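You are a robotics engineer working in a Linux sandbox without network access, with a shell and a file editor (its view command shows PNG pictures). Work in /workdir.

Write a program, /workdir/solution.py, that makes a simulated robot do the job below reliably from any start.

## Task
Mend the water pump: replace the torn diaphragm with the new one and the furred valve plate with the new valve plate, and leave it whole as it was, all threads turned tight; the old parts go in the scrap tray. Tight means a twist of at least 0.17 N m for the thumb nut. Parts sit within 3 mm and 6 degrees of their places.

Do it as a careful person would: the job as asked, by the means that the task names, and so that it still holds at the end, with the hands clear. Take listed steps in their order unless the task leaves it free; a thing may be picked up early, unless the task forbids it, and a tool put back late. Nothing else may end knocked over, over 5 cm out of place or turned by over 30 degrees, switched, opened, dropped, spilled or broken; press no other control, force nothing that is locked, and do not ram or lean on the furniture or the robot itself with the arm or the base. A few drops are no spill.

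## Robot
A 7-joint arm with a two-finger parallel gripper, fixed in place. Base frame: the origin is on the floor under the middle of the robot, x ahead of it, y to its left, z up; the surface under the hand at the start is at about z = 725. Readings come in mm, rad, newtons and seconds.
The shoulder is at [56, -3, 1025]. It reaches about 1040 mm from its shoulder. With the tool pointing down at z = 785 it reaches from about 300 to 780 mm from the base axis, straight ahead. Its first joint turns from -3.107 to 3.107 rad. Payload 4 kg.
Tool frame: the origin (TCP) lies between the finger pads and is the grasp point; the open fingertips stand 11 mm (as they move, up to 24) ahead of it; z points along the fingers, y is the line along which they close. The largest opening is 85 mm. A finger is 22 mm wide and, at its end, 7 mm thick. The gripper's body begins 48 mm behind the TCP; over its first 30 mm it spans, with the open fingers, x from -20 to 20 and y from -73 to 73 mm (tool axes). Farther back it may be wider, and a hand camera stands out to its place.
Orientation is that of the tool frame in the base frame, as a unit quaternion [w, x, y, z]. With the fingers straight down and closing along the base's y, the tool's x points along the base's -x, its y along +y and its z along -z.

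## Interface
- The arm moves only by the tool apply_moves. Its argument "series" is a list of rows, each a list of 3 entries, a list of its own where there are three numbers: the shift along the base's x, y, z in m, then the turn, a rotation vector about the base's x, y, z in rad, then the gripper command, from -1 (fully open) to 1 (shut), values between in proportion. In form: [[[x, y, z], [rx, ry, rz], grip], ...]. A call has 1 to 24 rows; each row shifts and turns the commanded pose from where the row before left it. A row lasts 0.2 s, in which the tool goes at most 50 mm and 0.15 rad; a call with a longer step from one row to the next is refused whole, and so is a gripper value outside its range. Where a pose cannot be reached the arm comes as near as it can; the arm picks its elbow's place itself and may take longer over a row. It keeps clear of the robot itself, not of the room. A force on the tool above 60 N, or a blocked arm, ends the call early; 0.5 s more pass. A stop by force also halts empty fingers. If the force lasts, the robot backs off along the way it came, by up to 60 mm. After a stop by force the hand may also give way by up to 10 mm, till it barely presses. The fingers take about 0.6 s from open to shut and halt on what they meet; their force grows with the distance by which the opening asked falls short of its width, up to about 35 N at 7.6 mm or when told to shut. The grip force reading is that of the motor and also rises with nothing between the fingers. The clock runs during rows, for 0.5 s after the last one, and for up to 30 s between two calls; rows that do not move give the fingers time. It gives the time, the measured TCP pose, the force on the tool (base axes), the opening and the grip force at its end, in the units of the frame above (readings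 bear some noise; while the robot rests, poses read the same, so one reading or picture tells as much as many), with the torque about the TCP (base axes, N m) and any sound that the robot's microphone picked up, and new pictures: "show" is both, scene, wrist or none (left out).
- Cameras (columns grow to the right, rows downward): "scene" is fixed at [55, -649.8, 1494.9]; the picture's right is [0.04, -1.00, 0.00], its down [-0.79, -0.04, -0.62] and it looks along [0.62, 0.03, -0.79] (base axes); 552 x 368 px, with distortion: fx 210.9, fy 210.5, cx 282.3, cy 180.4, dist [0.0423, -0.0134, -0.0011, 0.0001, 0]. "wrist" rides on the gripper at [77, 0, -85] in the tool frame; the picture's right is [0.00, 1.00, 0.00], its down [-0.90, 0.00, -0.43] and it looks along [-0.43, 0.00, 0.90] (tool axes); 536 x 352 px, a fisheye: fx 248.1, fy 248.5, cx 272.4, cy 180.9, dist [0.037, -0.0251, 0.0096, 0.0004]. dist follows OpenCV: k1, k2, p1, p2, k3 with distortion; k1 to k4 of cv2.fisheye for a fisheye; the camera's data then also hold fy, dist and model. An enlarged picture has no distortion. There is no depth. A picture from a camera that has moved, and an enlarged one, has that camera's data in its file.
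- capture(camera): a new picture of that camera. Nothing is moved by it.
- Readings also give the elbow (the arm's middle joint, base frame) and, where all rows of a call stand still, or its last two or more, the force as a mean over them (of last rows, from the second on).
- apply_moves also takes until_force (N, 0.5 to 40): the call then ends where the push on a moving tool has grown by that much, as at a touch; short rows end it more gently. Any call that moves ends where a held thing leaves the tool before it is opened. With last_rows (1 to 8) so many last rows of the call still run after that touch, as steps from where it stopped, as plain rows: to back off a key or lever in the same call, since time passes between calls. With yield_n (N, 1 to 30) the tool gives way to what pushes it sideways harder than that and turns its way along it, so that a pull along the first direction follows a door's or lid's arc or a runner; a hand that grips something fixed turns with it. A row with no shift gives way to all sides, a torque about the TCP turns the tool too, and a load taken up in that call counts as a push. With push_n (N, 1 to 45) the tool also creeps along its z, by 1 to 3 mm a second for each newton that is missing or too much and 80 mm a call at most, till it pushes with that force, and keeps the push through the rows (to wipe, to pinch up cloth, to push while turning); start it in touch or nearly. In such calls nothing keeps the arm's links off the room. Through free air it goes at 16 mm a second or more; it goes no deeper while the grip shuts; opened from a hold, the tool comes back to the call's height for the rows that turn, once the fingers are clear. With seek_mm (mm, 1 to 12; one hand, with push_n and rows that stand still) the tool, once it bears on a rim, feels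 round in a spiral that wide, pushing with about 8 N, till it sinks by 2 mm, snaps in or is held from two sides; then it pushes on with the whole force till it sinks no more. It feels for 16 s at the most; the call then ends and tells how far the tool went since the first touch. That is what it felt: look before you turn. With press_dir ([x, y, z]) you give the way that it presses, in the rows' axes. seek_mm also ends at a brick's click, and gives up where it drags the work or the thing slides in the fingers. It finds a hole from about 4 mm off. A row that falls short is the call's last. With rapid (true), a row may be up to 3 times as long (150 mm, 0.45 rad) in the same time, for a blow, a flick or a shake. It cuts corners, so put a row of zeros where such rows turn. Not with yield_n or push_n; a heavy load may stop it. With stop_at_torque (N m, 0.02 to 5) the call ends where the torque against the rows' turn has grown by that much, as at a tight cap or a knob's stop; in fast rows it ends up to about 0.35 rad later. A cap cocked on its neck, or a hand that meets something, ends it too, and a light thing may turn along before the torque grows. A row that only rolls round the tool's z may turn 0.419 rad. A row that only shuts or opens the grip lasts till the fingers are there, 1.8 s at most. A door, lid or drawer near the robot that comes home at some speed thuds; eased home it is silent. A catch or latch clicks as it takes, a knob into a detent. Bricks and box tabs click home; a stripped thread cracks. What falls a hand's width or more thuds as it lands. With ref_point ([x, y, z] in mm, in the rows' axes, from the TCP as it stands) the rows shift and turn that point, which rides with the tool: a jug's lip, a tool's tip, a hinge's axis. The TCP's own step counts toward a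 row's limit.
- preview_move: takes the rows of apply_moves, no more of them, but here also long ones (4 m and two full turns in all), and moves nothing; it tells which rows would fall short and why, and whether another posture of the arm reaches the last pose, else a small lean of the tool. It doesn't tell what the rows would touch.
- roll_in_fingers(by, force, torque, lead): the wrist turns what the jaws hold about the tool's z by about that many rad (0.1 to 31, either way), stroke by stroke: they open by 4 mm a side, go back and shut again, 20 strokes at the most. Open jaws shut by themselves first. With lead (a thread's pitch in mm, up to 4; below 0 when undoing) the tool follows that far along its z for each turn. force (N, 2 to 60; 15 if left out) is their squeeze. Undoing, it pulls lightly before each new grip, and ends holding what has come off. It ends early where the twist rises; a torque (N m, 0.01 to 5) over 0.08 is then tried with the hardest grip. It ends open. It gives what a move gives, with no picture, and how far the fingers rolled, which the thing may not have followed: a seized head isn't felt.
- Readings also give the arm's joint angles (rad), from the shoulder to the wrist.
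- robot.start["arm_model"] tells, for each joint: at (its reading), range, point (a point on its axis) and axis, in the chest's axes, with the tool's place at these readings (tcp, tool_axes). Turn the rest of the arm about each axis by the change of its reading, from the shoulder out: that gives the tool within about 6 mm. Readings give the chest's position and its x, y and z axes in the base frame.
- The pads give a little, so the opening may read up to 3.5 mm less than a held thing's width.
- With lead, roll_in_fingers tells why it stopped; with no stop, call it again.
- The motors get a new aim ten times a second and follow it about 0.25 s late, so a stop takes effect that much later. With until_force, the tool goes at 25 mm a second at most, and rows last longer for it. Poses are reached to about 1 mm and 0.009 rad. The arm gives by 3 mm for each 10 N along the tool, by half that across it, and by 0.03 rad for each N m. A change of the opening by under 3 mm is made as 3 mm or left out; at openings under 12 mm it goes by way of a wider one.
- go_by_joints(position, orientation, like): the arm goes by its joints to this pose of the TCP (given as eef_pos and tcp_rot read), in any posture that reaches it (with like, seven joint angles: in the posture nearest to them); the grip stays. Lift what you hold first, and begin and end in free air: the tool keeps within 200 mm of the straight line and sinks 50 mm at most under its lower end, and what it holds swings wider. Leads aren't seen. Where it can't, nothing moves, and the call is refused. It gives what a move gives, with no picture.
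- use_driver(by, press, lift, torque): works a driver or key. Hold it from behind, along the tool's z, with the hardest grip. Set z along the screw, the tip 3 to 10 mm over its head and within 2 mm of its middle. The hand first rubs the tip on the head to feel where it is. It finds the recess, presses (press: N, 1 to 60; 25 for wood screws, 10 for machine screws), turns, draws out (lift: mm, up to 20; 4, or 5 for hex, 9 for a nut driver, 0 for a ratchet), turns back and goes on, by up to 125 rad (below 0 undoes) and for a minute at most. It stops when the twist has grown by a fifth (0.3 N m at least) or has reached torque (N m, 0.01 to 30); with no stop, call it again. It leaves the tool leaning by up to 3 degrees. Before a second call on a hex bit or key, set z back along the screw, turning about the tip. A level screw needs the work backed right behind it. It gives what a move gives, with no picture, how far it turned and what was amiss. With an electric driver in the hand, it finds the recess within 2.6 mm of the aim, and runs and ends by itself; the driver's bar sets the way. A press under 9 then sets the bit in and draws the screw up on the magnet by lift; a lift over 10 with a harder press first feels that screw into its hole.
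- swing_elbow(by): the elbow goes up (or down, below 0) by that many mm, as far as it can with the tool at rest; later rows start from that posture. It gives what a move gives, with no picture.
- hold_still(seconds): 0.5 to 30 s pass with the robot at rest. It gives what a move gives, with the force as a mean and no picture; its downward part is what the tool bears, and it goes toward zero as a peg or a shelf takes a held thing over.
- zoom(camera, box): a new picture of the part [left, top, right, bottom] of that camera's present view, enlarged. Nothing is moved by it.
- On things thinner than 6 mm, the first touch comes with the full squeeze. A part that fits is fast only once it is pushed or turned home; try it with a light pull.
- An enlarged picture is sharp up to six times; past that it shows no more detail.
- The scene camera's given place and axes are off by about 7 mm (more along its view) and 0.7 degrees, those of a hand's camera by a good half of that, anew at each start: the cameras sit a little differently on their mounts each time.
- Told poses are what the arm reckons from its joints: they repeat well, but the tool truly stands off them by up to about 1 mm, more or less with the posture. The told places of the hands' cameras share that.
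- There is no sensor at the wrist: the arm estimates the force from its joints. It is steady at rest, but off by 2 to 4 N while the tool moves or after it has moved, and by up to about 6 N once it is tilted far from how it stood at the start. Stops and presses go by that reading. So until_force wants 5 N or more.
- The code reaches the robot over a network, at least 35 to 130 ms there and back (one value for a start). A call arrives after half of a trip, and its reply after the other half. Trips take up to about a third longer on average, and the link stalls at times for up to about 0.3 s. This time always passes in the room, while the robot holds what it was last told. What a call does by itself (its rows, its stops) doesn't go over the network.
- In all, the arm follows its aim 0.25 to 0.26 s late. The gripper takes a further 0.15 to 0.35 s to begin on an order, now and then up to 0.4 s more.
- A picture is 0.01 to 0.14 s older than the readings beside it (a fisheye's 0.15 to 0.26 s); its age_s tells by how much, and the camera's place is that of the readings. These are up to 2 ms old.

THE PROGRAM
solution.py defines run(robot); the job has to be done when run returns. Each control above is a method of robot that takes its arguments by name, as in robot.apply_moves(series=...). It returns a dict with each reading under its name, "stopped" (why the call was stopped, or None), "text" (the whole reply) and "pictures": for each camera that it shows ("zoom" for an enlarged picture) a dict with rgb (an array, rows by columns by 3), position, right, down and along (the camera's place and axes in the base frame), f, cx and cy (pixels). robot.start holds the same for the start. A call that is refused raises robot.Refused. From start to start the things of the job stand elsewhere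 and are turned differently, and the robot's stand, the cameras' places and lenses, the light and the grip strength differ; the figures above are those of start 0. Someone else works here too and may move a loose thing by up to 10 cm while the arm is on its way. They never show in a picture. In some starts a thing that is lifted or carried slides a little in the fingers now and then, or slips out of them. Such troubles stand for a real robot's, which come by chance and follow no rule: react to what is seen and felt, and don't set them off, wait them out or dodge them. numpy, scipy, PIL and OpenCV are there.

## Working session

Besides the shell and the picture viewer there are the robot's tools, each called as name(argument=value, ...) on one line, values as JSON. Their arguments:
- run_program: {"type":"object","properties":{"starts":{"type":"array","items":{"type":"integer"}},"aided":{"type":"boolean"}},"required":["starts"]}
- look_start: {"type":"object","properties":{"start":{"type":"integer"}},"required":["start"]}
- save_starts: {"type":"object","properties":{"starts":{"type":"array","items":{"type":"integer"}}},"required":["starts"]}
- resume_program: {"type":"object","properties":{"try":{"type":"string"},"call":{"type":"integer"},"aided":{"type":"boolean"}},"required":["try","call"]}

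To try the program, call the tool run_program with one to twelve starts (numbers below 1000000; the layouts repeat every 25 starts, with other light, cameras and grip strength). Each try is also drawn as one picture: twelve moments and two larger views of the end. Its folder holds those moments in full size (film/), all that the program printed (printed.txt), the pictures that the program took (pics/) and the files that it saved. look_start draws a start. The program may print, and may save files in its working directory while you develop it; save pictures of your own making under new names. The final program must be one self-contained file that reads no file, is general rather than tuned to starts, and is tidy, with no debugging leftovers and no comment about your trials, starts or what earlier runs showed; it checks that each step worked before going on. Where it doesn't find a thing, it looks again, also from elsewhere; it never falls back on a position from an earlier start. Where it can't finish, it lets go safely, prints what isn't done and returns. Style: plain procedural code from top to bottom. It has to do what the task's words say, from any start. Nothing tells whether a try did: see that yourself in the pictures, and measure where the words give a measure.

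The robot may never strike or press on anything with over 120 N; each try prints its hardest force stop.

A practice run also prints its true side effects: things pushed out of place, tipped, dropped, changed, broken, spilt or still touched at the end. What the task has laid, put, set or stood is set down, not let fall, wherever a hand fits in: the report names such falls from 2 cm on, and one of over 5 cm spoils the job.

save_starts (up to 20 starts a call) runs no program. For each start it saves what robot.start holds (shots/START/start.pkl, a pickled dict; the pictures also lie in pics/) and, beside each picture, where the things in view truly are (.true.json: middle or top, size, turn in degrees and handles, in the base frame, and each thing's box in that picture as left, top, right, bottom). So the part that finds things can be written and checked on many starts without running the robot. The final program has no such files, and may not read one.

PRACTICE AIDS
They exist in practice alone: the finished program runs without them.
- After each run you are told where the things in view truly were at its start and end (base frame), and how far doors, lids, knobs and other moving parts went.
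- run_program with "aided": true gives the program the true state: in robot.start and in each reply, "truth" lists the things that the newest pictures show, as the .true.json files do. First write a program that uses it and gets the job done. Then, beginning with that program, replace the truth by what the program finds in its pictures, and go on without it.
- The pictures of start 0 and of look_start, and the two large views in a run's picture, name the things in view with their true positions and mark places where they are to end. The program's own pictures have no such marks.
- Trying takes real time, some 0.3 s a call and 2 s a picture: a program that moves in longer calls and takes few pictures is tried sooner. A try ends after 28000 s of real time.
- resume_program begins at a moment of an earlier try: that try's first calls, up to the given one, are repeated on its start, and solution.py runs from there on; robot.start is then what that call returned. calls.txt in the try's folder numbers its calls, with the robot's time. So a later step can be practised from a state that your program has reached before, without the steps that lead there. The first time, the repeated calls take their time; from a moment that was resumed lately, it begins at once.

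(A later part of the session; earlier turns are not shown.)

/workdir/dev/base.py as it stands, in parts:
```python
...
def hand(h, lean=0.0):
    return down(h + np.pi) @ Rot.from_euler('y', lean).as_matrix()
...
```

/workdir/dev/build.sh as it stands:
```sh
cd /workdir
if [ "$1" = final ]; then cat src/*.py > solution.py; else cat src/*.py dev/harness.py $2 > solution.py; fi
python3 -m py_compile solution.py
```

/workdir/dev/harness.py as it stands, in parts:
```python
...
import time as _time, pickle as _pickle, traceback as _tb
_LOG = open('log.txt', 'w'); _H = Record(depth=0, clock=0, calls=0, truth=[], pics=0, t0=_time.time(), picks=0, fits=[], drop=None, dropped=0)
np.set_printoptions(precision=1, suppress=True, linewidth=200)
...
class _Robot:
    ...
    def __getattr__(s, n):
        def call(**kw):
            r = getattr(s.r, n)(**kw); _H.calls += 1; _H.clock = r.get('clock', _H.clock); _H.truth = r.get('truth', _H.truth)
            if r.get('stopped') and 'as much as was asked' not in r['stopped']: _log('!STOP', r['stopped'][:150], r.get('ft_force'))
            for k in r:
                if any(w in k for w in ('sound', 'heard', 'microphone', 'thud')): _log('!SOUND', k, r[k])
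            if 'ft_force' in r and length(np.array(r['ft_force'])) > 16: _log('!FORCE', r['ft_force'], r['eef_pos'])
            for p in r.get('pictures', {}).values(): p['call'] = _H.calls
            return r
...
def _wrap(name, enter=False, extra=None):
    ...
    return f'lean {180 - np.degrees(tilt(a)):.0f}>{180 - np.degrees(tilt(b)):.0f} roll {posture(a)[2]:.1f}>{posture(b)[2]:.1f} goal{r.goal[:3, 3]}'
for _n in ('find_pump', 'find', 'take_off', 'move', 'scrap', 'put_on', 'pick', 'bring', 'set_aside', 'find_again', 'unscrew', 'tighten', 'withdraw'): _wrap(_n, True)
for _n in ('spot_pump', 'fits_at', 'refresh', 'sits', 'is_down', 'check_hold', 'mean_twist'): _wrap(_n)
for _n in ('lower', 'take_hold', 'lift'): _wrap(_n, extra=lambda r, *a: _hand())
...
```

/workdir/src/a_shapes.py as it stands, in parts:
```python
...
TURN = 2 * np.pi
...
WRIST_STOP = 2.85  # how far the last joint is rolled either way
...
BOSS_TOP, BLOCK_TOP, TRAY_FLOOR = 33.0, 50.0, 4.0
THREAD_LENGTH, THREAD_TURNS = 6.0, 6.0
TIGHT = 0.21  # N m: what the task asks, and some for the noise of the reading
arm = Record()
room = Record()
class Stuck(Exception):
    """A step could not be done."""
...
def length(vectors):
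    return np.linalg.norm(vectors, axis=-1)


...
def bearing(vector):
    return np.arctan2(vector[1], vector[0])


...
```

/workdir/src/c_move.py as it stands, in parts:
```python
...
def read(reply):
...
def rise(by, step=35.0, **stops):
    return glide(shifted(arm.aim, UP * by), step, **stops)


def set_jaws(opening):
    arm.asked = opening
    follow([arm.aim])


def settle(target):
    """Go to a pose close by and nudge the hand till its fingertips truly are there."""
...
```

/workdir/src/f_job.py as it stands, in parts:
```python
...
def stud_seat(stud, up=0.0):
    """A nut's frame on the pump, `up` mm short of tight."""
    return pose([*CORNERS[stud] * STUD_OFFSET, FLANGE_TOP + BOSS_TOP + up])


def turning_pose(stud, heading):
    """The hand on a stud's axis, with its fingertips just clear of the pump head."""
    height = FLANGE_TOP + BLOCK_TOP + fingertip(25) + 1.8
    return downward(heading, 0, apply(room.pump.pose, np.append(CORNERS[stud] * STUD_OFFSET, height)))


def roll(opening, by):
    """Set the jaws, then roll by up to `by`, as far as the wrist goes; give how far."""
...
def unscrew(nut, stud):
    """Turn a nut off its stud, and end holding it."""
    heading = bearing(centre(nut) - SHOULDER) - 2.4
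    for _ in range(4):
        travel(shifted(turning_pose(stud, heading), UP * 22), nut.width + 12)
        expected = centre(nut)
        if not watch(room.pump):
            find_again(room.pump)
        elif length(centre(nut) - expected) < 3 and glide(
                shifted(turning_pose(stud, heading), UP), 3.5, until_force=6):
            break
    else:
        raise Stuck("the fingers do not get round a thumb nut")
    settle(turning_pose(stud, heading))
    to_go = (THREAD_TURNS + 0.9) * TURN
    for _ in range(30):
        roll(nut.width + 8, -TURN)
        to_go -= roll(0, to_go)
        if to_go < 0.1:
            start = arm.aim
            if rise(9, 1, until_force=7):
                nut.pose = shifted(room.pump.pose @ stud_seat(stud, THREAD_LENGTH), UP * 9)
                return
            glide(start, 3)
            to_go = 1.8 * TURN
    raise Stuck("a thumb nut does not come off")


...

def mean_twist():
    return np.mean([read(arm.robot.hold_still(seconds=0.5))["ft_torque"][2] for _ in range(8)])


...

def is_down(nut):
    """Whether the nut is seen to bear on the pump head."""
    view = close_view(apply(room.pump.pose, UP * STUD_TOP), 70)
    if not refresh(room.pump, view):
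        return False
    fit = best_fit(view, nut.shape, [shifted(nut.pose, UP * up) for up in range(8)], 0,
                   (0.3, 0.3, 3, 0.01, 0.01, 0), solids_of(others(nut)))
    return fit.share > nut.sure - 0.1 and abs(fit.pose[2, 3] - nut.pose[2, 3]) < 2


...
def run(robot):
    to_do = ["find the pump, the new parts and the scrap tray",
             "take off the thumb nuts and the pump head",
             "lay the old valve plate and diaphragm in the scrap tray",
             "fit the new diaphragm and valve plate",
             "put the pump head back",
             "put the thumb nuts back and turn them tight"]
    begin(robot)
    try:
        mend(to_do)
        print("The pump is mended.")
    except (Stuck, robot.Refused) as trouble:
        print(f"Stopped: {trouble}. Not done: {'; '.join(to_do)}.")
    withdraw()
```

```bash
cd /workdir && cat runs/011_start0/log.txt | cut -c1-700; for s in 5 28 1; do echo == $s; cat runs/011_start$s/log.txt | sed -E 's/\[[^]]*\]//g; s/ head-135//g; s/ +/ /g' | cut -c1-100; done
```

```text
    11 #8   start nut-135 lag-0.1 j7=-0.18 head-135
    22 #16  loose nut-96 lag-0.0 j7=0.52 head-135 0.05[0.05, 0.06, 0.06, 0.05, 0.05, 0.05]
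    32 #23  fast nut-147 lag0.1 j7=-0.80 head-135 0.10[0.15, 0.15, 0.11, 0.01, 0.08, 0.1] nut-148 lag0.1 j7=-0.81 head-135
    40 #30   open nut-148 lag0.1 j7=-0.81 head-135 -0.01[0.0, 0.0, -0.01, -0.01, -0.01, 0.0]
    51 #38  loose nut-120 lag0.3 j7=0.25 head-135 0.14[0.13, 0.14, 0.14, 0.13, 0.14, 0.14]
    61 #45  fast nut-147 lag-0.2 j7=-1.06 head-135 -0.11[0.0, -0.11, -0.1, -0.19, -0.02, -0.24] nut-147 lag-0.2 j7=-1.06 head-135
    69 #52   open nut-147 lag-0.2 j7=-1.06 head-135 0.00[0.0, 0.0, 0.0, 0.01, 0.0, 0.0]
    80 #60  loose nut-101 lag-0.1 j7=0.12 head-135 0.00[0.02, 0.0, 0.0, 0.0, 0.0, -0.01]
    89 #67  creep 0.2 nut-146 lag0.5 j7=-1.31 head-135 0.21[0.24, 0.16, 0.25, 0.19, 0.18, 0.23] nut-146 lag-0.1 j7=-1.32 head-135
    97 #74   open nut-146 lag-0.1 j7=-1.32 head-135 0.12[0.12, 0.13, 0.11, 0.12, 0.12, 0.12]
   109 #82  loose nut-101 lag-0.2 j7=0.40 head-135 -0.08[-0.06, -0.07, -0.08, -0.08, -0.09, -0.09]
   119 #89  creep 0.1 nut-146 lag0.4 j7=-1.13 head-135 0.08[0.18, 0.06, 0.07, 0.14, 0.03, -0.02] nut-146 lag0.1 j7=-1.14 head-135
   127 #96   open nut-146 lag0.1 j7=-1.15 head-135 0.05[0.05, 0.04, 0.05, 0.05, 0.05, 0.05]
   139 #104 loose nut-109 lag-0.2 j7=0.72 head-135 0.07[0.07, 0.08, 0.07, 0.06, 0.06, 0.06]
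   151 #111 creep 0.06 nut-146 lag0.2 j7=-0.67 head-135 0.12[0.24, 0.15, 0.05, 0.05, 0.15, 0.05] nut-146 lag-0.2 j7=-0.68 head-135
   159 #118  open nut-146 lag-0.2 j7=-0.68 head-135 0.04[0.04, 0.04, 0.04, 0.04, 0.05, 0.04]
   171 #126 loose nut-106 lag0.2 j7=0.75 head-135 0.10[0.09, 0.09, 0.09, 0.1, 0.1, 0.11]
   181 #133 fast nut-147 lag0.2 j7=-0.72 head-135 0.15[0.25, 0.24, 0.25, 0.07, -0.01, 0.1]
   190 #140  then creep 0.02 8 nut-147 lag0.0 j7=-0.87 head-135 0.00[0.2, 0.12, -0.05, -0.07, -0.09, -0.09]
   200 #147  then creep 0.01 10 nut-147 lag0.1 j7=-0.95 head-135 0.11[0.13, 0.09, 0.15, 0.13, 0.0, 0.15]
   207 #154  then creep 0.035 1 nut-147 lag0.3 j7=-0.98 head-135 0.17[0.18, 0.27, 0.26, 0.15, 0.05, 0.12]
   215 #161  then creep 0.035 1 nut-147 lag0.4 j7=-1.01 head-135 0.20[0.3, 0.22, 0.15, 0.16, 0.24, 0.13]
   224 #168  then creep 0.035 6 nut-147 lag0.4 j7=-1.19 head-135 0.20[0.29, 0.23, 0.18, 0.15, 0.17, 0.17]
   229 #169 long hold [-0.11, 0.29, 0.1] clock: 229.1
eef_pos: [470.2, -456.4, 883.1]
tcp_rot: [0.0, -0.531, 0.848, -0.001]
ft_force: [0.0, 0.8, 2.4]
mean force: [-0.13, 0.71, 2.12]
ft_torque: [-0.11, 0.29, 0.1]
grip_width: 24.8
grasp_force: 34.1
joint angles: [-0.855, 0.857, -0.033, 1.066, 0.028, 1.218, -1.199]
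elbow: [264.0, -242.9, 1301.2]
chest position: [-0.1, 0.1, 1024.7]
chest axes: [[1.0, 0.0, 0.0], [0.0, 1.0, 0.0], [0.0, 0.0, 1.0]]
   235 #170 long hold [-0.38, -0.12, 0.19]
   240 #171 long hold [-0.25, -0.03, 0.13]
   249 #178  open nut-147 lag0.0 j7=-1.20 head-135 0.15[0.16, 0.15, 0.15, 0.16, 0.15, 0.15]
   261 #186 loose nut-108 lag0.1 j7=0.34 head-135 0.02[0.03, 0.02, 0.02, 0.02, 0.03, 0.02]
   274 #187 !STOP the twist at the wrist rose to the torque asked for [-1.7, -0.7, 0.8]
   274 #187 rif 0.22 nut-135 lag0.0 j7=-0.11 head-135 13s [470.7, -456.5, 882.9] 37.2 [('fingers rolled', 0.367)] 
   286 #188 !STOP the twist at the wrist rose to the torque asked for [-2.0, 0.4, 2.3]
   286 #188 rif 0.22 nut-138 lag0.0 j7=-0.15 head-135 12s [470.5, -456.5, 882.8] 37.2 [('fingers rolled', 0.035)] 
   298 #198 loose nut-93 lag0.2 j7=0.65 head-135 0.02[0.01, 0.02, 0.01, 0.01, 0.02, 0.02]
   312 #199 !STOP the twist at the wrist rose to the torque asked for [0.2, -0.8, 0.8]
   312 #199 rif 0.22 nut-131 lag0.0 j7=0.52 head-135 14s [470.5, -455.9, 882.2] 37.5 [('fingers rolled', 0.716)] 
   324 #200 !STOP the twist at the wrist rose to the torque asked for [-0.5, -1.8, 2.0]
   324 #200 rif 0.22 nut-132 lag0.0 j7=0.41 head-135 12s [470.5, -456.0, 882.0] 37.5 [('fingers rolled', 0.035)] 
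   339 #210 loose nut-86 lag0.1 j7=0.71 head-135 0.08[0.1, 0.08, 0.07, 0.08, 0.08, 0.08]
   353 #211 !STOP the twist at the wrist rose to the torque asked for [-1.7, -0.1, 1.1]
   353 #211 rif 0.25 nut-131 lag0.0 j7=0.55 head-135 14s [470.6, -455.8, 882.5] 36.9 [('fingers rolled', 0.733)] clock: 352.6
eef_pos: [470.6, -455.8, 882.5]
tcp_rot: [0.001, 0.995, 0.103, 0.001]
ft_force: [-1.7, -0.1, 1.1]
mean force: [-1.69, -0.11, 1.15]
ft_torque: [-0.14, -0.09, 0.09]
grip_width: 36.9
grasp_f
   365 #212 !STOP the twist at the wrist rose to the torque asked for [-0.8, -1.4, 2.0]
   365 #212 rif 0.25 nut-134 lag0.0 j7=0.39 head-135 12s [470.5, -456.0, 882.4] 37.5 [('fingers rolled', 0.017)] 
   378 #221 loose nut-87 lag0.0 j7=0.71 head-135 0.02[0.02, 0.02, 0.02, 0.01, 0.01, 0.02]
   392 #222 !STOP the twist at the wrist rose to the torque asked for [-0.2, -1.4, 0.5]
   392 #222 rif 0.25 nut-134 lag0.0 j7=0.41 head-135 14s [471.0, -455.8, 882.7] 37.5 [('fingers rolled', 0.733)] clock: 392.2
eef_pos: [471.0, -455.8, 882.7]
tcp_rot: [0.0, 1.0, 0.014, 0.003]
ft_force: [-0.2, -1.4, 0.5]
mean force: [-0.22, -1.44, 0.5]
ft_torque: [0.02, -0.03, 0.11]
grip_width: 37.5
grasp_force: 
   404 #223 !STOP the twist at the wrist rose to the torque asked for [-1.5, 0.5, 0.6]
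   404 #223 rif 0.25 nut-145 lag0.0 j7=0.24 head-135 12s [470.8, -456.0, 882.6] 37.5 [('fingers rolled', 0.192)] 
   409 #227 > withdraw
   411 #228 < withdraw =    
   411 #228 END 1061s real
== 5
 11 #9 start nut-135 lag0.3 j7=-0.18
 22 #17 loose nut-89 lag0.1 j7=0.55 0.03
 31 #24 fast nut-147 lag0.2 j7=-0.82 0.00 nut-147 lag0.2 j7=-0.82
 38 #31 open nut-147 lag0.2 j7=-0.82 -0.19
 49 #39 loose nut-100 lag0.6 j7=0.28 -0.07
 58 #46 fast nut-147 lag0.7 j7=-1.07 0.23 nut-147 lag0.5 j7=-1.07
 66 #53 open nut-147 lag0.0 j7=-1.08 0.01
 77 #61 loose nut-106 lag0.8 j7=0.17 0.01
 85 #68 creep 0.2 nut-146 lag0.4 j7=-1.29 -0.03 nut-146 lag0.2 j7=-1.29
 93 #75 open nut-146 lag0.2 j7=-1.29 0.01
 104 #83 loose nut-108 lag0.0 j7=0.48 0.05
 114 #90 creep 0.1 nut-145 lag0.3 j7=-1.04 -0.06 nut-145 lag0.2 j7=-1.04
 122 #97 open nut-145 lag0.2 j7=-1.04 -0.03
 134 #105 loose nut-123 lag0.3 j7=0.70 -0.09
 145 #112 creep 0.06 nut-145 lag0.6 j7=-0.67 -0.04 nut-145 lag0.2 j7=-0.68
 153 #119 open nut-145 lag0.2 j7=-0.68 -0.06
 164 #127 loose nut-121 lag0.1 j7=0.72 -0.08
 174 #134 fast nut-146 lag0.0 j7=-0.72 -0.02
 182 #141 then creep 0.02 8 nut-146 lag0.9 j7=-0.85 0.03
 191 #148 then creep 0.01 10 nut-147 lag0.8 j7=-0.94 0.05
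 198 #155 then creep 0.035 1 nut-147 lag1.0 j7=-0.97 0.07
 206 #162 then creep 0.035 1 nut-147 lag0.4 j7=-1.01 0.14
 214 #169 then creep 0.035 6 nut-147 lag0.2 j7=-1.21 -0.03
 220 #170 long hold clock: 219.9
eef_pos: 
tcp_rot: 
ft_force: 
mean force: 
ft_torque: 
grip_width: 24.4
grasp_force: 35.5
joint angles: 
elbow: 
chest position: 
chest axes: , , ]
 226 #171 long hold 
 231 #172 long hold 
 239 #179 open nut-147 lag-0.1 j7=-1.21 -0.01
 250 #187 loose nut-122 lag0.1 j7=0.27 0.07
 262 #188 !STOP the twist at the wrist rose to the torque asked for 
 262 #188 rif 0.22 nut-131 lag0.0 j7=0.10 12s 37.2 
 274 #189 !STOP the twist at the wrist rose to the torque asked for 
 274 #189 rif 0.22 nut-145 lag0.0 j7=-0.16 12s 36.3 
 287 #200 loose nut-125 lag0.1 j7=0.67 0.22
 299 #201 !STOP the twist at the wrist rose to the torque asked for 
 299 #201 rif 0.22 nut-141 lag0.0 j7=0.38 12s 37.6 
 311 #202 !STOP the twist at the wrist rose to the torque asked for 
 311 #202 rif 0.22 nut-144 lag0.0 j7=0.34 12s 37.6 
 325 #212 loose nut-119 lag0.2 j7=0.74 0.05
 337 #213 !STOP the twist at the wrist rose to the torque asked for 
 337 #213 rif 0.25 nut-141 lag0.0 j7=0.38 12s 37.2 clock: 337.1
eef_pos: 
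tcp_rot: 
ft_force: 
mean force: 
ft_torque: 
grip_width: 37.2
grasp_force
 349 #214 !STOP the twist at the wrist rose to the torque asked for 
 349 #214 rif 0.25 nut-143 lag0.0 j7=0.35 12s 37.2 
 365 #228 loose nut-120 lag-0.0 j7=0.74 0.12
 378 #229 !STOP the twist at the wrist rose to the torque asked for 
 378 #229 rif 0.25 nut-139 lag0.0 j7=0.42 12s 37.2 clock: 377.7
eef_pos: 
tcp_rot: 
ft_force: 
mean force: 
ft_torque: 
grip_width: 37.2
grasp_fo
 390 #230 !STOP the twist at the wrist rose to the torque asked for 
 390 #230 rif 0.25 nut-145 lag0.0 j7=0.28 12s 36.3 
 392 #232 > withdraw
 395 #233 < withdraw = 
 395 #233 END 1028s real
== 28
 8 #5 start nut-135 lag0.1 j7=-0.23
 19 #13 loose nut-93 lag0.1 j7=0.47 0.04
 29 #20 fast nut-147 lag0.4 j7=-0.73 0.21 nut-147 lag0.4 j7=-0.73
 37 #27 open nut-147 lag0.2 j7=-0.73 0.08
 48 #35 loose nut-122 lag0.2 j7=0.15 0.03
 58 #42 fast nut-146 lag0.4 j7=-1.03 -0.09 nut-146 lag0.4 j7=-1.03
 65 #49 open nut-146 lag0.4 j7=-1.03 0.08
 76 #57 loose nut-103 lag0.1 j7=0.06 -0.19
 86 #64 creep 0.2 nut-146 lag0.4 j7=-1.32 0.11 nut-146 lag0.2 j7=-1.33
 94 #71 open nut-146 lag0.2 j7=-1.33 -0.04
 105 #79 loose nut-102 lag0.1 j7=0.24 0.09
 116 #86 creep 0.1 nut-145 lag0.5 j7=-1.25 0.15 nut-145 lag0.1 j7=-1.26
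 124 #93 open nut-145 lag0.1 j7=-1.26 -0.03
 135 #101 loose nut-105 lag-0.1 j7=0.66 0.14
 147 #108 creep 0.06 nut-145 lag0.6 j7=-0.70 0.11 nut-145 lag0.3 j7=-0.71
 155 #115 open nut-145 lag0.1 j7=-0.71 -0.18
 167 #123 loose nut-102 lag0.3 j7=0.71 -0.04
 176 #130 fast nut-146 lag0.4 j7=-0.63 0.11
 185 #137 then creep 0.02 8 nut-146 lag0.5 j7=-0.77 0.12
 195 #144 then creep 0.01 10 nut-147 lag0.2 j7=-0.86 -0.29
 202 #151 then creep 0.035 1 nut-146 lag0.3 j7=-0.89 -0.03
 210 #158 then creep 0.035 1 nut-146 lag0.5 j7=-0.92 0.08
 218 #165 then creep 0.035 6 nut-146 lag0.6 j7=-1.09 0.19
 224 #166 long hold clock: 223.9
eef_pos: 
tcp_rot: 
ft_force: 
mean force: 
ft_torque: 
grip_width: 24.9
grasp_force: 38.1
joint angles: 
elbow: 
chest position: 
chest axes: , , ]
 230 #167 long hold 
 235 #168 long hold 
 243 #175 open nut-146 lag0.3 j7=-1.09 0.08
 254 #183 loose nut-109 lag-0.1 j7=0.10 0.07
 267 #184 !STOP the twist at the wrist rose to the torque asked for 
 267 #184 rif 0.22 nut-135 lag0.0 j7=-0.33 13s 37.2 
 279 #185 !STOP the twist at the wrist rose to the torque asked for 
 279 #185 rif 0.22 nut-137 lag0.0 j7=-0.35 12s 37.2 
 292 #195 loose nut-101 lag0.4 j7=0.70 0.02
 305 #196 !STOP the twist at the wrist rose to the torque asked for 
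 305 #196 rif 0.22 nut-138 lag0.0 j7=0.63 13s 37.6 
 317 #197 !STOP the twist at the wrist rose to the torque asked for 
 317 #197 rif 0.22 nut-139 lag0.0 j7=0.61 12s 37.6 
 332 #207 loose nut-102 lag0.3 j7=0.69 0.11
 345 #208 !STOP the twist at the wrist rose to the torque asked for 
 345 #208 rif 0.25 nut-142 lag0.0 j7=0.54 13s 37.6 clock: 344.7
eef_pos: 
tcp_rot: 
ft_force: 
mean force: 
ft_torque: 
grip_width: 37.6
grasp_f
 356 #209 !STOP the twist at the wrist rose to the torque asked for 
 356 #209 rif 0.25 nut-145 lag0.0 j7=0.52 12s 37.6 
 374 #223 loose nut-105 lag0.0 j7=0.68 -0.06
 387 #224 !STOP the twist at the wrist rose to the torque asked for 
 387 #224 rif 0.25 nut-135 lag0.0 j7=0.20 12s 37.2 clock: 386.6
eef_pos: 
tcp_rot: 
ft_force: 
mean force: 
ft_torque: 
grip_width: 37.2
grasp_force: 0
 398 #225 !STOP the twist at the wrist rose to the torque asked for 
 398 #225 rif 0.25 nut-138 lag0.0 j7=0.16 12s 37.6 
 404 #230 > withdraw
 406 #231 < withdraw = 
 406 #231 END 1025s real
== 1
 7 #4 start nut-135 lag-0.0 j7=-0.22
 18 #12 loose nut-89 lag0.1 j7=0.48 -0.15
 28 #19 fast nut-146 lag0.0 j7=-0.76 0.08 nut-146 lag0.0 j7=-0.76
 35 #26 open nut-146 lag0.0 j7=-0.76 0.06
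 46 #34 loose nut-102 lag0.1 j7=0.18 -0.08
 56 #41 fast nut-146 lag0.6 j7=-1.03 0.02 nut-146 lag0.5 j7=-1.03
 64 #48 open nut-146 lag-0.1 j7=-1.04 -0.04
 74 #56 loose nut-110 lag0.0 j7=0.08 0.00
 83 #63 creep 0.2 nut-145 lag0.1 j7=-1.30 -0.06 nut-145 lag-0.3 j7=-1.31
 92 #70 open nut-145 lag-0.3 j7=-1.31 -0.04
 103 #78 loose nut-111 lag0.2 j7=0.28 -0.13
 114 #85 creep 0.1 nut-145 lag0.2 j7=-1.22 -0.17 nut-145 lag0.0 j7=-1.22
 122 #92 open nut-145 lag0.0 j7=-1.22 -0.09
 133 #100 loose nut-117 lag-0.0 j7=0.66 -0.03
 145 #107 creep 0.06 nut-145 lag0.4 j7=-0.70 -0.09 nut-145 lag0.2 j7=-0.71
 153 #114 open nut-145 lag-0.3 j7=-0.72 -0.04
 164 #122 loose nut-118 lag0.5 j7=0.73 -0.04
 175 #129 fast nut-145 lag0.2 j7=-0.65 0.03
 184 #136 then creep 0.02 8 nut-145 lag0.5 j7=-0.78 0.12
 193 #143 then creep 0.01 10 nut-146 lag0.7 j7=-0.86 0.14
 200 #150 then creep 0.035 1 nut-146 lag0.8 j7=-0.89 0.07
 208 #157 then creep 0.035 1 nut-147 lag0.7 j7=-0.92 0.14
 217 #164 then creep 0.035 6 nut-147 lag0.0 j7=-1.11 -0.14
 222 #165 long hold clock: 222.3
eef_pos: 
tcp_rot: 
ft_force: 
mean force: 
ft_torque: 
grip_width: 24.7
grasp_force: 34.5
joint angles: 
elbow: 
chest position: 
chest axes: , , ]
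 228 #166 long hold 
 234 #167 long hold 
 242 #174 open nut-147 lag-0.2 j7=-1.11 -0.08
 253 #182 loose nut-122 lag0.1 j7=0.16 0.01
 265 #183 !STOP the twist at the wrist rose to the torque asked for 
 265 #183 rif 0.22 nut-138 lag0.0 j7=-0.16 12s 37.2 
 277 #184 !STOP the twist at the wrist rose to the torque asked for 
 277 #184 rif 0.22 nut-139 lag0.0 j7=-0.17 12s 37.2 
 294 #198 loose nut-93 lag0.2 j7=0.70 0.05
 308 #199 !STOP the twist at the wrist rose to the torque asked for 
 308 #199 rif 0.22 nut-129 lag0.0 j7=0.61 14s 37.7 
 320 #200 !STOP the twist at the wrist rose to the torque asked for 
 320 #200 rif 0.22 nut-133 lag0.0 j7=0.46 12s 37.7 
 335 #211 loose nut-86 lag0.4 j7=0.64 0.04
 349 #212 !STOP the twist at the wrist rose to the torque asked for 
 349 #212 rif 0.25 nut-138 lag0.0 j7=0.33 14s 37.7 clock: 349.3
eef_pos: 
tcp_rot: 
ft_force: 
mean force: 
ft_torque: 
grip_width: 37.7
grasp_force
 361 #213 !STOP the twist at the wrist rose to the torque asked for 
 361 #213 rif 0.25 nut-141 lag0.0 j7=0.29 12s 37.7 
 375 #223 loose nut-114 lag0.2 j7=0.71 -0.08
 388 #224 !STOP the twist at the wrist rose to the torque asked for 
 388 #224 rif 0.25 nut-140 lag0.0 j7=0.28 12s 37.7 clock: 387.5
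eef_pos: 
tcp_rot: 
ft_force: 
mean force: 
ft_torque: 
grip_width: 37.7
grasp_fo
 400 #225 !STOP the twist at the wrist rose to the torque asked for 
 400 #225 rif 0.25 nut-145 lag0.0 j7=0.16 12s 36.4 
 406 #232 > withdraw
 409 #233 < withdraw = 
 409 #233 END 1000s real
```

```bash
cd /workdir && python3 - <<'EOF'
import re
p='src/f_job.py'; s=open(p).read()
a=s.index('def mean_twist'); b=s.index('def is_down')
s=s[:a]+'''def bears_twist():
    """Try the nut between the fingers with the twist asked for; tell whether it stands."""
    start = arm.aim
    reply = read(arm.robot.roll_in_fingers(by=0.6, force=35, torque=TIGHT, lead=PITCH))
    arm.aim, arm.asked = arm.hand, arm.opening
    return "torque asked for" in str(reply["stopped"]) and abs(reply["fingers rolled"]) < 0.3


def tighten(nut, stud):
    """Turn down the nut that the hand holds on a stud; tell whether it gets tight.

    The last of the turns are spare: the fingers slide round a nut that is tight.
    """
    arm.held, nut.mounted = None, True
    rise(-0.7)
    to_go = (THREAD_LENGTH / PITCH + 0.6) * TURN - roll(0, -TURN)
    for _ in range(5):
        set_jaws(nut.width + 8)
        settle(turning_pose(stud, bearing(arm.aim[:3, 0])))
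        while to_go > 0.1:
            roll(nut.width + 8, max(0, to_go - WRIST_STOP - arm.roll))
            to_go -= roll(0, -to_go)
            if arm.opening < nut.width - 7:
                raise Slipped
        if bears_twist():
            nut.pose, nut.askew = room.pump.pose @ stud_seat(stud), False
            return
        to_go = 1.8 * WRIST_STOP
    raise Stuck("a thumb nut does not get tight")


'''+s[b:]
s=s.replace('to_go = (THREAD_TURNS + 0.9) * TURN','to_go = (THREAD_LENGTH / PITCH + 0.9) * TURN').replace("    start = arm.aim\n    reply = read(arm.robot.roll_in","    reply = read(arm.robot.roll_in")
s=s.replace("except (Stuck, robot.Refused) as trouble","except (Stuck, Slipped, robot.Refused) as trouble")
open(p,'w').write(s)
p='src/a_shapes.py'; s=open(p).read()
s=s.replace('THREAD_LENGTH, THREAD_TURNS = 6.0, 6.0','THREAD_LENGTH, PITCH = 6.0, 1.0')
open(p,'w').write(s)
p='dev/harness.py'; s=open(p).read()
s=s.replace("'check_hold', 'mean_twist'): _wrap(_n)","'check_hold'): _wrap(_n)\ndef _nut_here():\n    ts = [t for t in _H.truth if t['name'] == 'thumb nut' and length(np.array(t['centre'])[:2] - arm.hand[:2, 3]) < 12]\n    return [(t['centre'][2], t['yaw']) for t in ts]\n_wrap('bears_twist', extra=lambda r: f'{_H.rolled} {_nut_here()}')\n_roll = roll\ndef roll(o, by):\n    r = _roll(o, by)\n    if o == 0: _H.strokes.append(f'{np.sign(by) * r:.1f}{_nut_here()}'.replace(' ', '').replace('.0,', ',').replace('.0)', ')').replace('[', '').replace(']', ''))\n    return r")
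s=s.replace("drop=None, dropped=0)","drop=None, dropped=0, strokes=[], rolled=None)")
s=s.replace("if r.get('stopped') and 'as much as was asked' not in r['stopped']:","_H.rolled = r.get('fingers rolled')\n            if r.get('stopped') and 'as much as was asked' not in r['stopped'] and 'torque asked' not in r['stopped']:")
s=s.replace("'find_again', 'unscrew', 'tighten', 'withdraw'): _wrap(_n, True)","'find_again', 'withdraw'): _wrap(_n, True)\ndef _strokes(*a):\n    s = ' '.join(_H.strokes); _H.strokes = []; return 'STROKES ' + s\nfor _n in ('unscrew', 'tighten'): _wrap(_n, True, _strokes)")
open(p,'w').write(s)
EOF
sh dev/build.sh dev
```

```text
(no output)
```

run_program(starts=[50,51,52,53,54,55,56,57,58,59,60,61], aided=true)

```text
start 50: the program ran to its end; ended at 1398 s after 508 calls; force stops 0; side effects: none; picture: runs/012_start50/film.png
truly, at the start (base frame, mm): new diaphragm middle [389.0, -599.0, 730.0], turned -156.0 degrees; new valve plate middle [450.0, -671.0, 731.0], turned -175.0 degrees; pump head middle [470.0, -499.0, 832.0], turned -135.0 degrees; thumb nut middle [470.0, -456.0, 852.0], turned -135.0 degrees; thumb nut middle [513.0, -499.0, 852.0], turned -135.0 degrees; thumb nut middle [428.0, -499.0, 852.0], turned -135.0 degrees; thumb nut middle [470.0, -541.0, 852.0], turned -135.0 degrees; scrap top [258.0, -711.0, 729.0], turned -135.0 degrees; pump motor middle [470.0, -499.0, 788.0], turned -135.0 degrees
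truly, at the end (base frame, mm): pump head middle [470.0, -499.0, 832.0], turned -135.0 degrees; thumb nut middle [471.0, -456.0, 852.0], turned 33.0 degrees; thumb nut middle [513.0, -499.0, 852.0], turned -131.0 degrees; thumb nut middle [428.0, -498.0, 852.0], turned 30.0 degrees; thumb nut middle [470.0, -541.0, 852.0], turned -122.0 degrees; torn diaphragm middle [271.0, -724.0, 734.0], turned -165.0 degrees; furred valve plate middle [225.0, -678.0, 735.0], turned -135.0 degrees; scrap top [258.0, -711.0, 729.0], turned -135.0 degrees; pump motor middle [470.0, -499.0, 788.0], turned -135.0 degrees; scrap tray middle [258.0, -711.0, 739.0], turned -135.0 degrees; leaflet middle [606.0, -813.0, 858.0], turned -139.0 degrees
The pump is mended.

start 51: the program ran to its end; ended at 722 s after 290 calls; force stops 0; side effects: none; picture: runs/012_start51/film.png
truly, at the start (base frame, mm): new diaphragm middle [252.0, -616.0, 730.0], turned -115.0 degrees; new valve plate middle [193.0, -519.0, 731.0], turned -74.0 degrees; pump head middle [364.0, -534.0, 832.0], turned -135.0 degrees; thumb nut middle [364.0, -491.0, 852.0], turned -135.0 degrees; thumb nut middle [407.0, -534.0, 852.0], turned -135.0 degrees; thumb nut middle [322.0, -534.0, 852.0], turned -135.0 degrees; thumb nut middle [364.0, -576.0, 852.0], turned -135.0 degrees; scrap top [152.0, -746.0, 729.0], turned -135.0 degrees
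truly, at the end (base frame, mm): new diaphragm middle [364.0, -534.0, 812.0], turned -135.0 degrees; new valve plate middle [193.0, -519.0, 731.0], turned -74.0 degrees; pump head middle [608.0, -362.0, 750.0], turned -120.0 degrees; thumb nut middle [493.0, -407.0, 737.0], turned -91.0 degrees; thumb nut middle [425.0, -342.0, 737.0], turned 115.0 degrees; thumb nut middle [260.0, -392.0, 737.0], turned -79.0 degrees; thumb nut middle [342.0, -357.0, 737.0], turned 164.0 degrees; torn diaphragm middle [164.0, -760.0, 734.0], turned -165.0 degrees; furred valve plate middle [117.0, -712.0, 735.0], turned -165.0 degrees; scrap top [152.0, -746.0, 729.0], turned -135.0 degrees; pump motor middle [364.0, -534.0, 788.0], turned -135.0 degrees; leaflet middle [512.0, -759.0, 858.0], turned -124.0 degrees; scrap tray middle [152.0, -746.0, 739.0], turned -135.0 degrees
Stopped: the new diaphragm could not be put down. Not done: fit the new diaphragm and valve plate; put the pump head back; put the thumb nuts back and turn them tight.

start 52: the program ran to its end; ended at 1461 s after 542 calls; force stops 0; side effects: none; picture: runs/012_start52/film.png
truly, at the start (base frame, mm): new diaphragm middle [216.0, -585.0, 730.0], turned 72.0 degrees; new valve plate middle [177.0, -472.0, 731.0], turned -108.0 degrees; pump head middle [329.0, -499.0, 832.0], turned -135.0 degrees; thumb nut middle [329.0, -456.0, 852.0], turned -135.0 degrees; thumb nut middle [371.0, -499.0, 852.0], turned -135.0 degrees; thumb nut middle [286.0, -499.0, 852.0], turned -135.0 degrees; thumb nut middle [329.0, -541.0, 852.0], turned -135.0 degrees; scrap top [117.0, -711.0, 729.0], turned -135.0 degrees
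truly, at the end (base frame, mm): pump head middle [330.0, -498.0, 832.0], turned -136.0 degrees; thumb nut middle [330.0, -455.0, 852.0], turned 120.0 degrees; thumb nut middle [372.0, -498.0, 852.0], turned -116.0 degrees; thumb nut middle [288.0, -497.0, 852.0], turned 171.0 degrees; thumb nut middle [330.0, -540.0, 852.0], turned -51.0 degrees; torn diaphragm middle [153.0, -746.0, 734.0], turned -149.0 degrees; furred valve plate middle [105.0, -699.0, 735.0], turned -165.0 degrees; scrap top [117.0, -711.0, 729.0], turned -135.0 degrees; pump motor middle [330.0, -498.0, 788.0], turned -136.0 degrees; leaflet middle [381.0, -761.0, 858.0], turned -137.0 degrees; scrap tray middle [117.0, -711.0, 739.0], turned -135.0 degrees
The pump is mended.

start 53: the program ran to its end; ended at 999 s after 416 calls; force stops 0; side effects: none; picture: runs/012_start53/film.png
truly, at the start (base frame, mm): new diaphragm middle [188.0, -549.0, 730.0], turned 49.0 degrees; new valve plate middle [560.0, -361.0, 731.0], turned 155.0 degrees; pump head middle [435.0, -463.0, 832.0], turned -135.0 degrees; thumb nut middle [435.0, -421.0, 852.0], turned -135.0 degrees; thumb nut middle [477.0, -463.0, 852.0], turned -135.0 degrees; thumb nut middle [392.0, -463.0, 852.0], turned -135.0 degrees; thumb nut middle [435.0, -506.0, 852.0], turned -135.0 degrees; scrap top [330.0, -673.0, 729.0], turned 97.0 degrees; pump motor middle [435.0, -463.0, 788.0], turned -135.0 degrees
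truly, at the end (base frame, mm): pump head middle [435.0, -463.0, 832.0], turned -135.0 degrees; thumb nut middle [435.0, -420.0, 852.0], turned -180.0 degrees; thumb nut middle [491.0, -294.0, 737.0], turned 92.0 degrees; thumb nut middle [293.0, -359.0, 737.0], turned -123.0 degrees; thumb nut middle [323.0, -357.0, 736.0], turned 116.0 degrees; torn diaphragm middle [381.0, -668.0, 734.0], turned -98.0 degrees; furred valve plate middle [313.0, -677.0, 735.0], turned -157.0 degrees; scrap top [330.0, -673.0, 729.0], turned 97.0 degrees; pump motor middle [435.0, -463.0, 788.0], turned -135.0 degrees
Stopped: the thumb nut could not be put down. Not done: put the thumb nuts back and turn them tight.

start 54: the program ran to its end; ended at 1365 s after 518 calls; force stops 0; side effects: none; picture: runs/012_start54/film.png
truly, at the start (base frame, mm): new diaphragm middle [158.0, -595.0, 730.0], turned -156.0 degrees; new valve plate middle [249.0, -692.0, 731.0], turned 113.0 degrees; pump head middle [258.0, -499.0, 832.0], turned -135.0 degrees; thumb nut middle [258.0, -456.0, 852.0], turned -135.0 degrees; thumb nut middle [301.0, -499.0, 852.0], turned -135.0 degrees; thumb nut middle [216.0, -499.0, 852.0], turned -135.0 degrees; thumb nut middle [258.0, -541.0, 852.0], turned -135.0 degrees; scrap top [46.0, -711.0, 729.0], turned -135.0 degrees; pump motor middle [258.0, -499.0, 788.0], turned -135.0 degrees
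truly, at the end (base frame, mm): pump head middle [259.0, -498.0, 832.0], turned -137.0 degrees; thumb nut middle [259.0, -455.0, 852.0], turned 70.0 degrees; thumb nut middle [301.0, -499.0, 852.0], turned 176.0 degrees; thumb nut middle [216.0, -496.0, 852.0], turned 122.0 degrees; thumb nut middle [257.0, -540.0, 852.0], turned -134.0 degrees; torn diaphragm middle [81.0, -746.0, 734.0], turned -150.0 degrees; furred valve plate middle [35.0, -700.0, 735.0], turned -165.0 degrees; scrap top [46.0, -711.0, 729.0], turned -135.0 degrees; pump motor middle [258.0, -497.0, 788.0], turned -137.0 degrees; scrap tray middle [46.0, -711.0, 739.0], turned -135.0 degrees; leaflet middle [409.0, -814.0, 858.0], turned -132.0 degrees
The pump is mended.

start 55: the program ran to its end; ended at 1432 s after 530 calls; force stops 0; side effects: none; picture: runs/012_start55/film.png
truly, at the start (base frame, mm): new diaphragm middle [274.0, -629.0, 730.0], turned 30.0 degrees; new valve plate middle [429.0, -728.0, 731.0], turned -124.0 degrees; pump head middle [400.0, -569.0, 832.0], turned -135.0 degrees; thumb nut middle [400.0, -527.0, 852.0], turned -135.0 degrees; thumb nut middle [442.0, -569.0, 852.0], turned -135.0 degrees; thumb nut middle [357.0, -569.0, 852.0], turned -135.0 degrees; thumb nut middle [400.0, -612.0, 852.0], turned -135.0 degrees; scrap top [187.0, -781.0, 729.0], turned -135.0 degrees; red pipe middle [709.0, -183.0, 763.0], turned -135.0 degrees; brass inlet cap middle [686.0, -85.0, 732.0], turned -135.0 degrees
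truly, at the end (base frame, mm): pump head middle [401.0, -569.0, 832.0], turned -135.0 degrees; thumb nut middle [400.0, -527.0, 852.0], turned -86.0 degrees; thumb nut middle [443.0, -569.0, 852.0], turned -112.0 degrees; thumb nut middle [358.0, -569.0, 852.0], turned 121.0 degrees; thumb nut middle [400.0, -612.0, 852.0], turned 50.0 degrees; torn diaphragm middle [200.0, -794.0, 734.0], turned -164.0 degrees; furred valve plate middle [152.0, -746.0, 735.0], turned -165.0 degrees; scrap top [187.0, -782.0, 729.0], turned -135.0 degrees; pump motor middle [400.0, -569.0, 788.0], turned -135.0 degrees; scrap tray middle [187.0, -782.0, 739.0], turned -135.0 degrees; leaflet middle [560.0, -858.0, 858.0], turned -130.0 degrees
The pump is mended.

start 56: the program ran to its end; ended at 1500 s after 588 calls; force stops 0; side effects: none; picture: runs/012_start56/film.png
truly, at the start (base frame, mm): new diaphragm middle [154.0, -634.0, 730.0], turned 168.0 degrees; new valve plate middle [183.0, -477.0, 731.0], turned 86.0 degrees; pump head middle [293.0, -534.0, 832.0], turned -135.0 degrees; thumb nut middle [293.0, -491.0, 852.0], turned -135.0 degrees; thumb nut middle [336.0, -534.0, 852.0], turned -135.0 degrees; thumb nut middle [251.0, -534.0, 852.0], turned -135.0 degrees; thumb nut middle [293.0, -576.0, 852.0], turned -135.0 degrees; scrap top [81.0, -746.0, 729.0], turned -135.0 degrees; pump motor middle [293.0, -534.0, 788.0], turned -135.0 degrees
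truly, at the end (base frame, mm): pump head middle [295.0, -534.0, 832.0], turned -136.0 degrees; thumb nut middle [295.0, -491.0, 852.0], turned 153.0 degrees; thumb nut middle [337.0, -534.0, 852.0], turned -180.0 degrees; thumb nut middle [252.0, -532.0, 852.0], turned -144.0 degrees; thumb nut middle [294.0, -575.0, 852.0], turned 68.0 degrees; torn diaphragm middle [94.0, -758.0, 734.0], turned -178.0 degrees; furred valve plate middle [47.0, -711.0, 735.0], turned -164.0 degrees; scrap top [81.0, -746.0, 729.0], turned -135.0 degrees; pump motor middle [294.0, -533.0, 788.0], turned -136.0 degrees; leaflet middle [456.0, -764.0, 858.0], turned -123.0 degrees; scrap tray middle [81.0, -746.0, 739.0], turned -135.0 degrees
The pump is mended.

start 57: the program ran to its end; ended at 1439 s after 543 calls; force stops 0; side effects: none; picture: runs/012_start57/film.png
truly, at the start (base frame, mm): new diaphragm middle [286.0, -329.0, 730.0], turned 104.0 degrees; new valve plate middle [249.0, -522.0, 731.0], turned -60.0 degrees; pump head middle [400.0, -428.0, 832.0], turned -135.0 degrees; thumb nut middle [400.0, -385.0, 852.0], turned -135.0 degrees; thumb nut middle [442.0, -428.0, 852.0], turned -135.0 degrees; thumb nut middle [357.0, -428.0, 852.0], turned -135.0 degrees; thumb nut middle [400.0, -470.0, 852.0], turned -135.0 degrees; scrap top [187.0, -640.0, 729.0], turned -135.0 degrees
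truly, at the end (base frame, mm): pump head middle [401.0, -427.0, 832.0], turned -135.0 degrees; thumb nut middle [401.0, -385.0, 852.0], turned 108.0 degrees; thumb nut middle [443.0, -427.0, 852.0], turned -142.0 degrees; thumb nut middle [358.0, -427.0, 852.0], turned 90.0 degrees; thumb nut middle [401.0, -470.0, 852.0], turned -118.0 degrees; torn diaphragm middle [153.0, -606.0, 734.0], turned -165.0 degrees; furred valve plate middle [201.0, -653.0, 735.0], turned -165.0 degrees; scrap top [187.0, -640.0, 729.0], turned -135.0 degrees; pump motor middle [401.0, -427.0, 788.0], turned -135.0 degrees; leaflet middle [500.0, -740.0, 858.0], turned -124.0 degrees; scrap tray middle [187.0, -640.0, 739.0], turned -135.0 degrees
The pump is mended.

start 58: the program ran to its end; ended at 1156 s after 482 calls; force stops 0; side effects: none; picture: runs/012_start58/film.png
truly, at the start (base frame, mm): new diaphragm middle [349.0, -243.0, 730.0], turned 56.0 degrees; new valve plate middle [197.0, -677.0, 731.0], turned 168.0 degrees; pump head middle [329.0, -428.0, 832.0], turned -135.0 degrees; thumb nut middle [329.0, -385.0, 852.0], turned -135.0 degrees; thumb nut middle [371.0, -428.0, 852.0], turned -135.0 degrees; thumb nut middle [286.0, -428.0, 852.0], turned -135.0 degrees; thumb nut middle [329.0, -470.0, 852.0], turned -135.0 degrees; scrap top [110.0, -509.0, 729.0], turned 48.0 degrees; pump motor middle [329.0, -428.0, 788.0], turned -135.0 degrees
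truly, at the end (base frame, mm): pump head middle [328.0, -428.0, 832.0], turned -134.0 degrees; thumb nut middle [327.0, -385.0, 852.0], turned 143.0 degrees; thumb nut middle [459.0, -308.0, 737.0], turned -95.0 degrees; thumb nut middle [526.0, -383.0, 737.0], turned -28.0 degrees; thumb nut middle [328.0, -470.0, 852.0], turned 142.0 degrees; torn diaphragm middle [148.0, -544.0, 734.0], turned -162.0 degrees; furred valve plate middle [97.0, -500.0, 735.0], turned -162.0 degrees; scrap top [110.0, -509.0, 729.0], turned 48.0 degrees; pump motor middle [328.0, -427.0, 788.0], turned -134.0 degrees; red pipe middle [677.0, -80.0, 763.0], turned -135.0 degrees; red pipe middle [639.0, -42.0, 763.0], turned -135.0 degrees; pressure gauge middle [721.0, -124.0, 753.0], turned -135.0 degrees
Stopped: the thumb nut could not be put down. Not done: put the thumb nuts back and turn them tight.

start 59: the program ran to its end; ended at 1399 s after 530 calls; force stops 0; side effects: none; picture: runs/012_start59/film.png
truly, at the start (base frame, mm): new diaphragm middle [243.0, -601.0, 730.0], turned -38.0 degrees; new valve plate middle [102.0, -476.0, 731.0], turned 120.0 degrees; pump head middle [293.0, -463.0, 832.0], turned -135.0 degrees; thumb nut middle [293.0, -421.0, 852.0], turned -135.0 degrees; thumb nut middle [336.0, -463.0, 852.0], turned -135.0 degrees; thumb nut middle [251.0, -463.0, 852.0], turned -135.0 degrees; thumb nut middle [293.0, -506.0, 852.0], turned -135.0 degrees; scrap top [81.0, -675.0, 729.0], turned -135.0 degrees; red pipe middle [603.0, -77.0, 763.0], turned -135.0 degrees; red pipe middle [641.0, -115.0, 763.0], turned -135.0 degrees; pressure gauge middle [685.0, -159.0, 753.0], turned -135.0 degrees; blue pipe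 middle [650.0, -30.0, 763.0], turned -135.0 degrees; blue pipe middle [688.0, -69.0, 763.0], turned -135.0 degrees; parts board middle [665.0, -92.0, 735.0], turned -135.0 degrees; pump motor middle [293.0, -463.0, 788.0], turned -135.0 degrees; brass inlet cap middle [580.0, 21.0, 732.0], turned -135.0 degrees
truly, at the end (base frame, mm): pump head middle [295.0, -464.0, 832.0], turned -135.0 degrees; thumb nut middle [295.0, -421.0, 852.0], turned -83.0 degrees; thumb nut middle [338.0, -463.0, 852.0], turned 142.0 degrees; thumb nut middle [253.0, -463.0, 852.0], turned 45.0 degrees; thumb nut middle [295.0, -505.0, 852.0], turned -160.0 degrees; torn diaphragm middle [118.0, -712.0, 734.0], turned -150.0 degrees; furred valve plate middle [71.0, -664.0, 735.0], turned -165.0 degrees; scrap top [81.0, -676.0, 729.0], turned -135.0 degrees; pump motor middle [295.0, -463.0, 788.0], turned -135.0 degrees; leaflet middle [394.0, -771.0, 858.0], turned -140.0 degrees; scrap tray middle [81.0, -676.0, 739.0], turned -135.0 degrees
The pump is mended.

start 60: the program ran to its end; ended at 1422 s after 552 calls; force stops 0; side effects: none; picture: runs/012_start60/film.png
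truly, at the start (base frame, mm): new diaphragm middle [169.0, -412.0, 730.0], turned -65.0 degrees; new valve plate middle [435.0, -492.0, 731.0], turned 122.0 degrees; pump head middle [364.0, -392.0, 832.0], turned -135.0 degrees; thumb nut middle [364.0, -350.0, 852.0], turned -135.0 degrees; thumb nut middle [407.0, -392.0, 852.0], turned -135.0 degrees; thumb nut middle [322.0, -392.0, 852.0], turned -135.0 degrees; thumb nut middle [364.0, -435.0, 852.0], turned -135.0 degrees; scrap top [152.0, -605.0, 729.0], turned -135.0 degrees; pump motor middle [364.0, -392.0, 788.0], turned -135.0 degrees; scrap tray middle [152.0, -605.0, 739.0], turned -135.0 degrees
truly, at the end (base frame, mm): pump head middle [365.0, -392.0, 832.0], turned -137.0 degrees; thumb nut middle [366.0, -349.0, 852.0], turned 149.0 degrees; thumb nut middle [407.0, -393.0, 852.0], turned 135.0 degrees; thumb nut middle [322.0, -391.0, 852.0], turned 179.0 degrees; thumb nut middle [364.0, -434.0, 852.0], turned 114.0 degrees; torn diaphragm middle [117.0, -571.0, 734.0], turned -165.0 degrees; furred valve plate middle [165.0, -619.0, 735.0], turned -165.0 degrees; scrap top [152.0, -605.0, 729.0], turned -135.0 degrees; pump motor middle [365.0, -392.0, 788.0], turned -136.0 degrees; scrap tray middle [152.0, -605.0, 739.0], turned -135.0 degrees; leaflet middle [470.0, -734.0, 858.0], turned -127.0 degrees
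The pump is mended.

start 61: the program ran to its end; ended at 1420 s after 530 calls; force stops 0; side effects: none; picture: runs/012_start61/film.png
truly, at the start (base frame, mm): new diaphragm middle [155.0, -452.0, 730.0], turned -78.0 degrees; new valve plate middle [334.0, -686.0, 731.0], turned 81.0 degrees; pump head middle [329.0, -499.0, 832.0], turned -135.0 degrees; thumb nut middle [329.0, -456.0, 852.0], turned -135.0 degrees; thumb nut middle [371.0, -499.0, 852.0], turned -135.0 degrees; thumb nut middle [286.0, -499.0, 852.0], turned -135.0 degrees; thumb nut middle [329.0, -541.0, 852.0], turned -135.0 degrees; scrap top [117.0, -711.0, 729.0], turned -135.0 degrees; pump motor middle [329.0, -499.0, 788.0], turned -135.0 degrees
truly, at the end (base frame, mm): pump head middle [329.0, -498.0, 832.0], turned -135.0 degrees; thumb nut middle [329.0, -456.0, 852.0], turned 113.0 degrees; thumb nut middle [371.0, -498.0, 852.0], turned -138.0 degrees; thumb nut middle [286.0, -498.0, 852.0], turned 168.0 degrees; thumb nut middle [329.0, -541.0, 852.0], turned -55.0 degrees; torn diaphragm middle [152.0, -747.0, 734.0], turned -149.0 degrees; furred valve plate middle [86.0, -674.0, 735.0], turned -165.0 degrees; scrap top [117.0, -711.0, 729.0], turned -135.0 degrees; pump motor middle [329.0, -498.0, 788.0], turned -135.0 degrees; scrap tray middle [117.0, -711.0, 739.0], turned -135.0 degrees; leaflet middle [415.0, -848.0, 858.0], turned -136.0 degrees
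The pump is mended.
```

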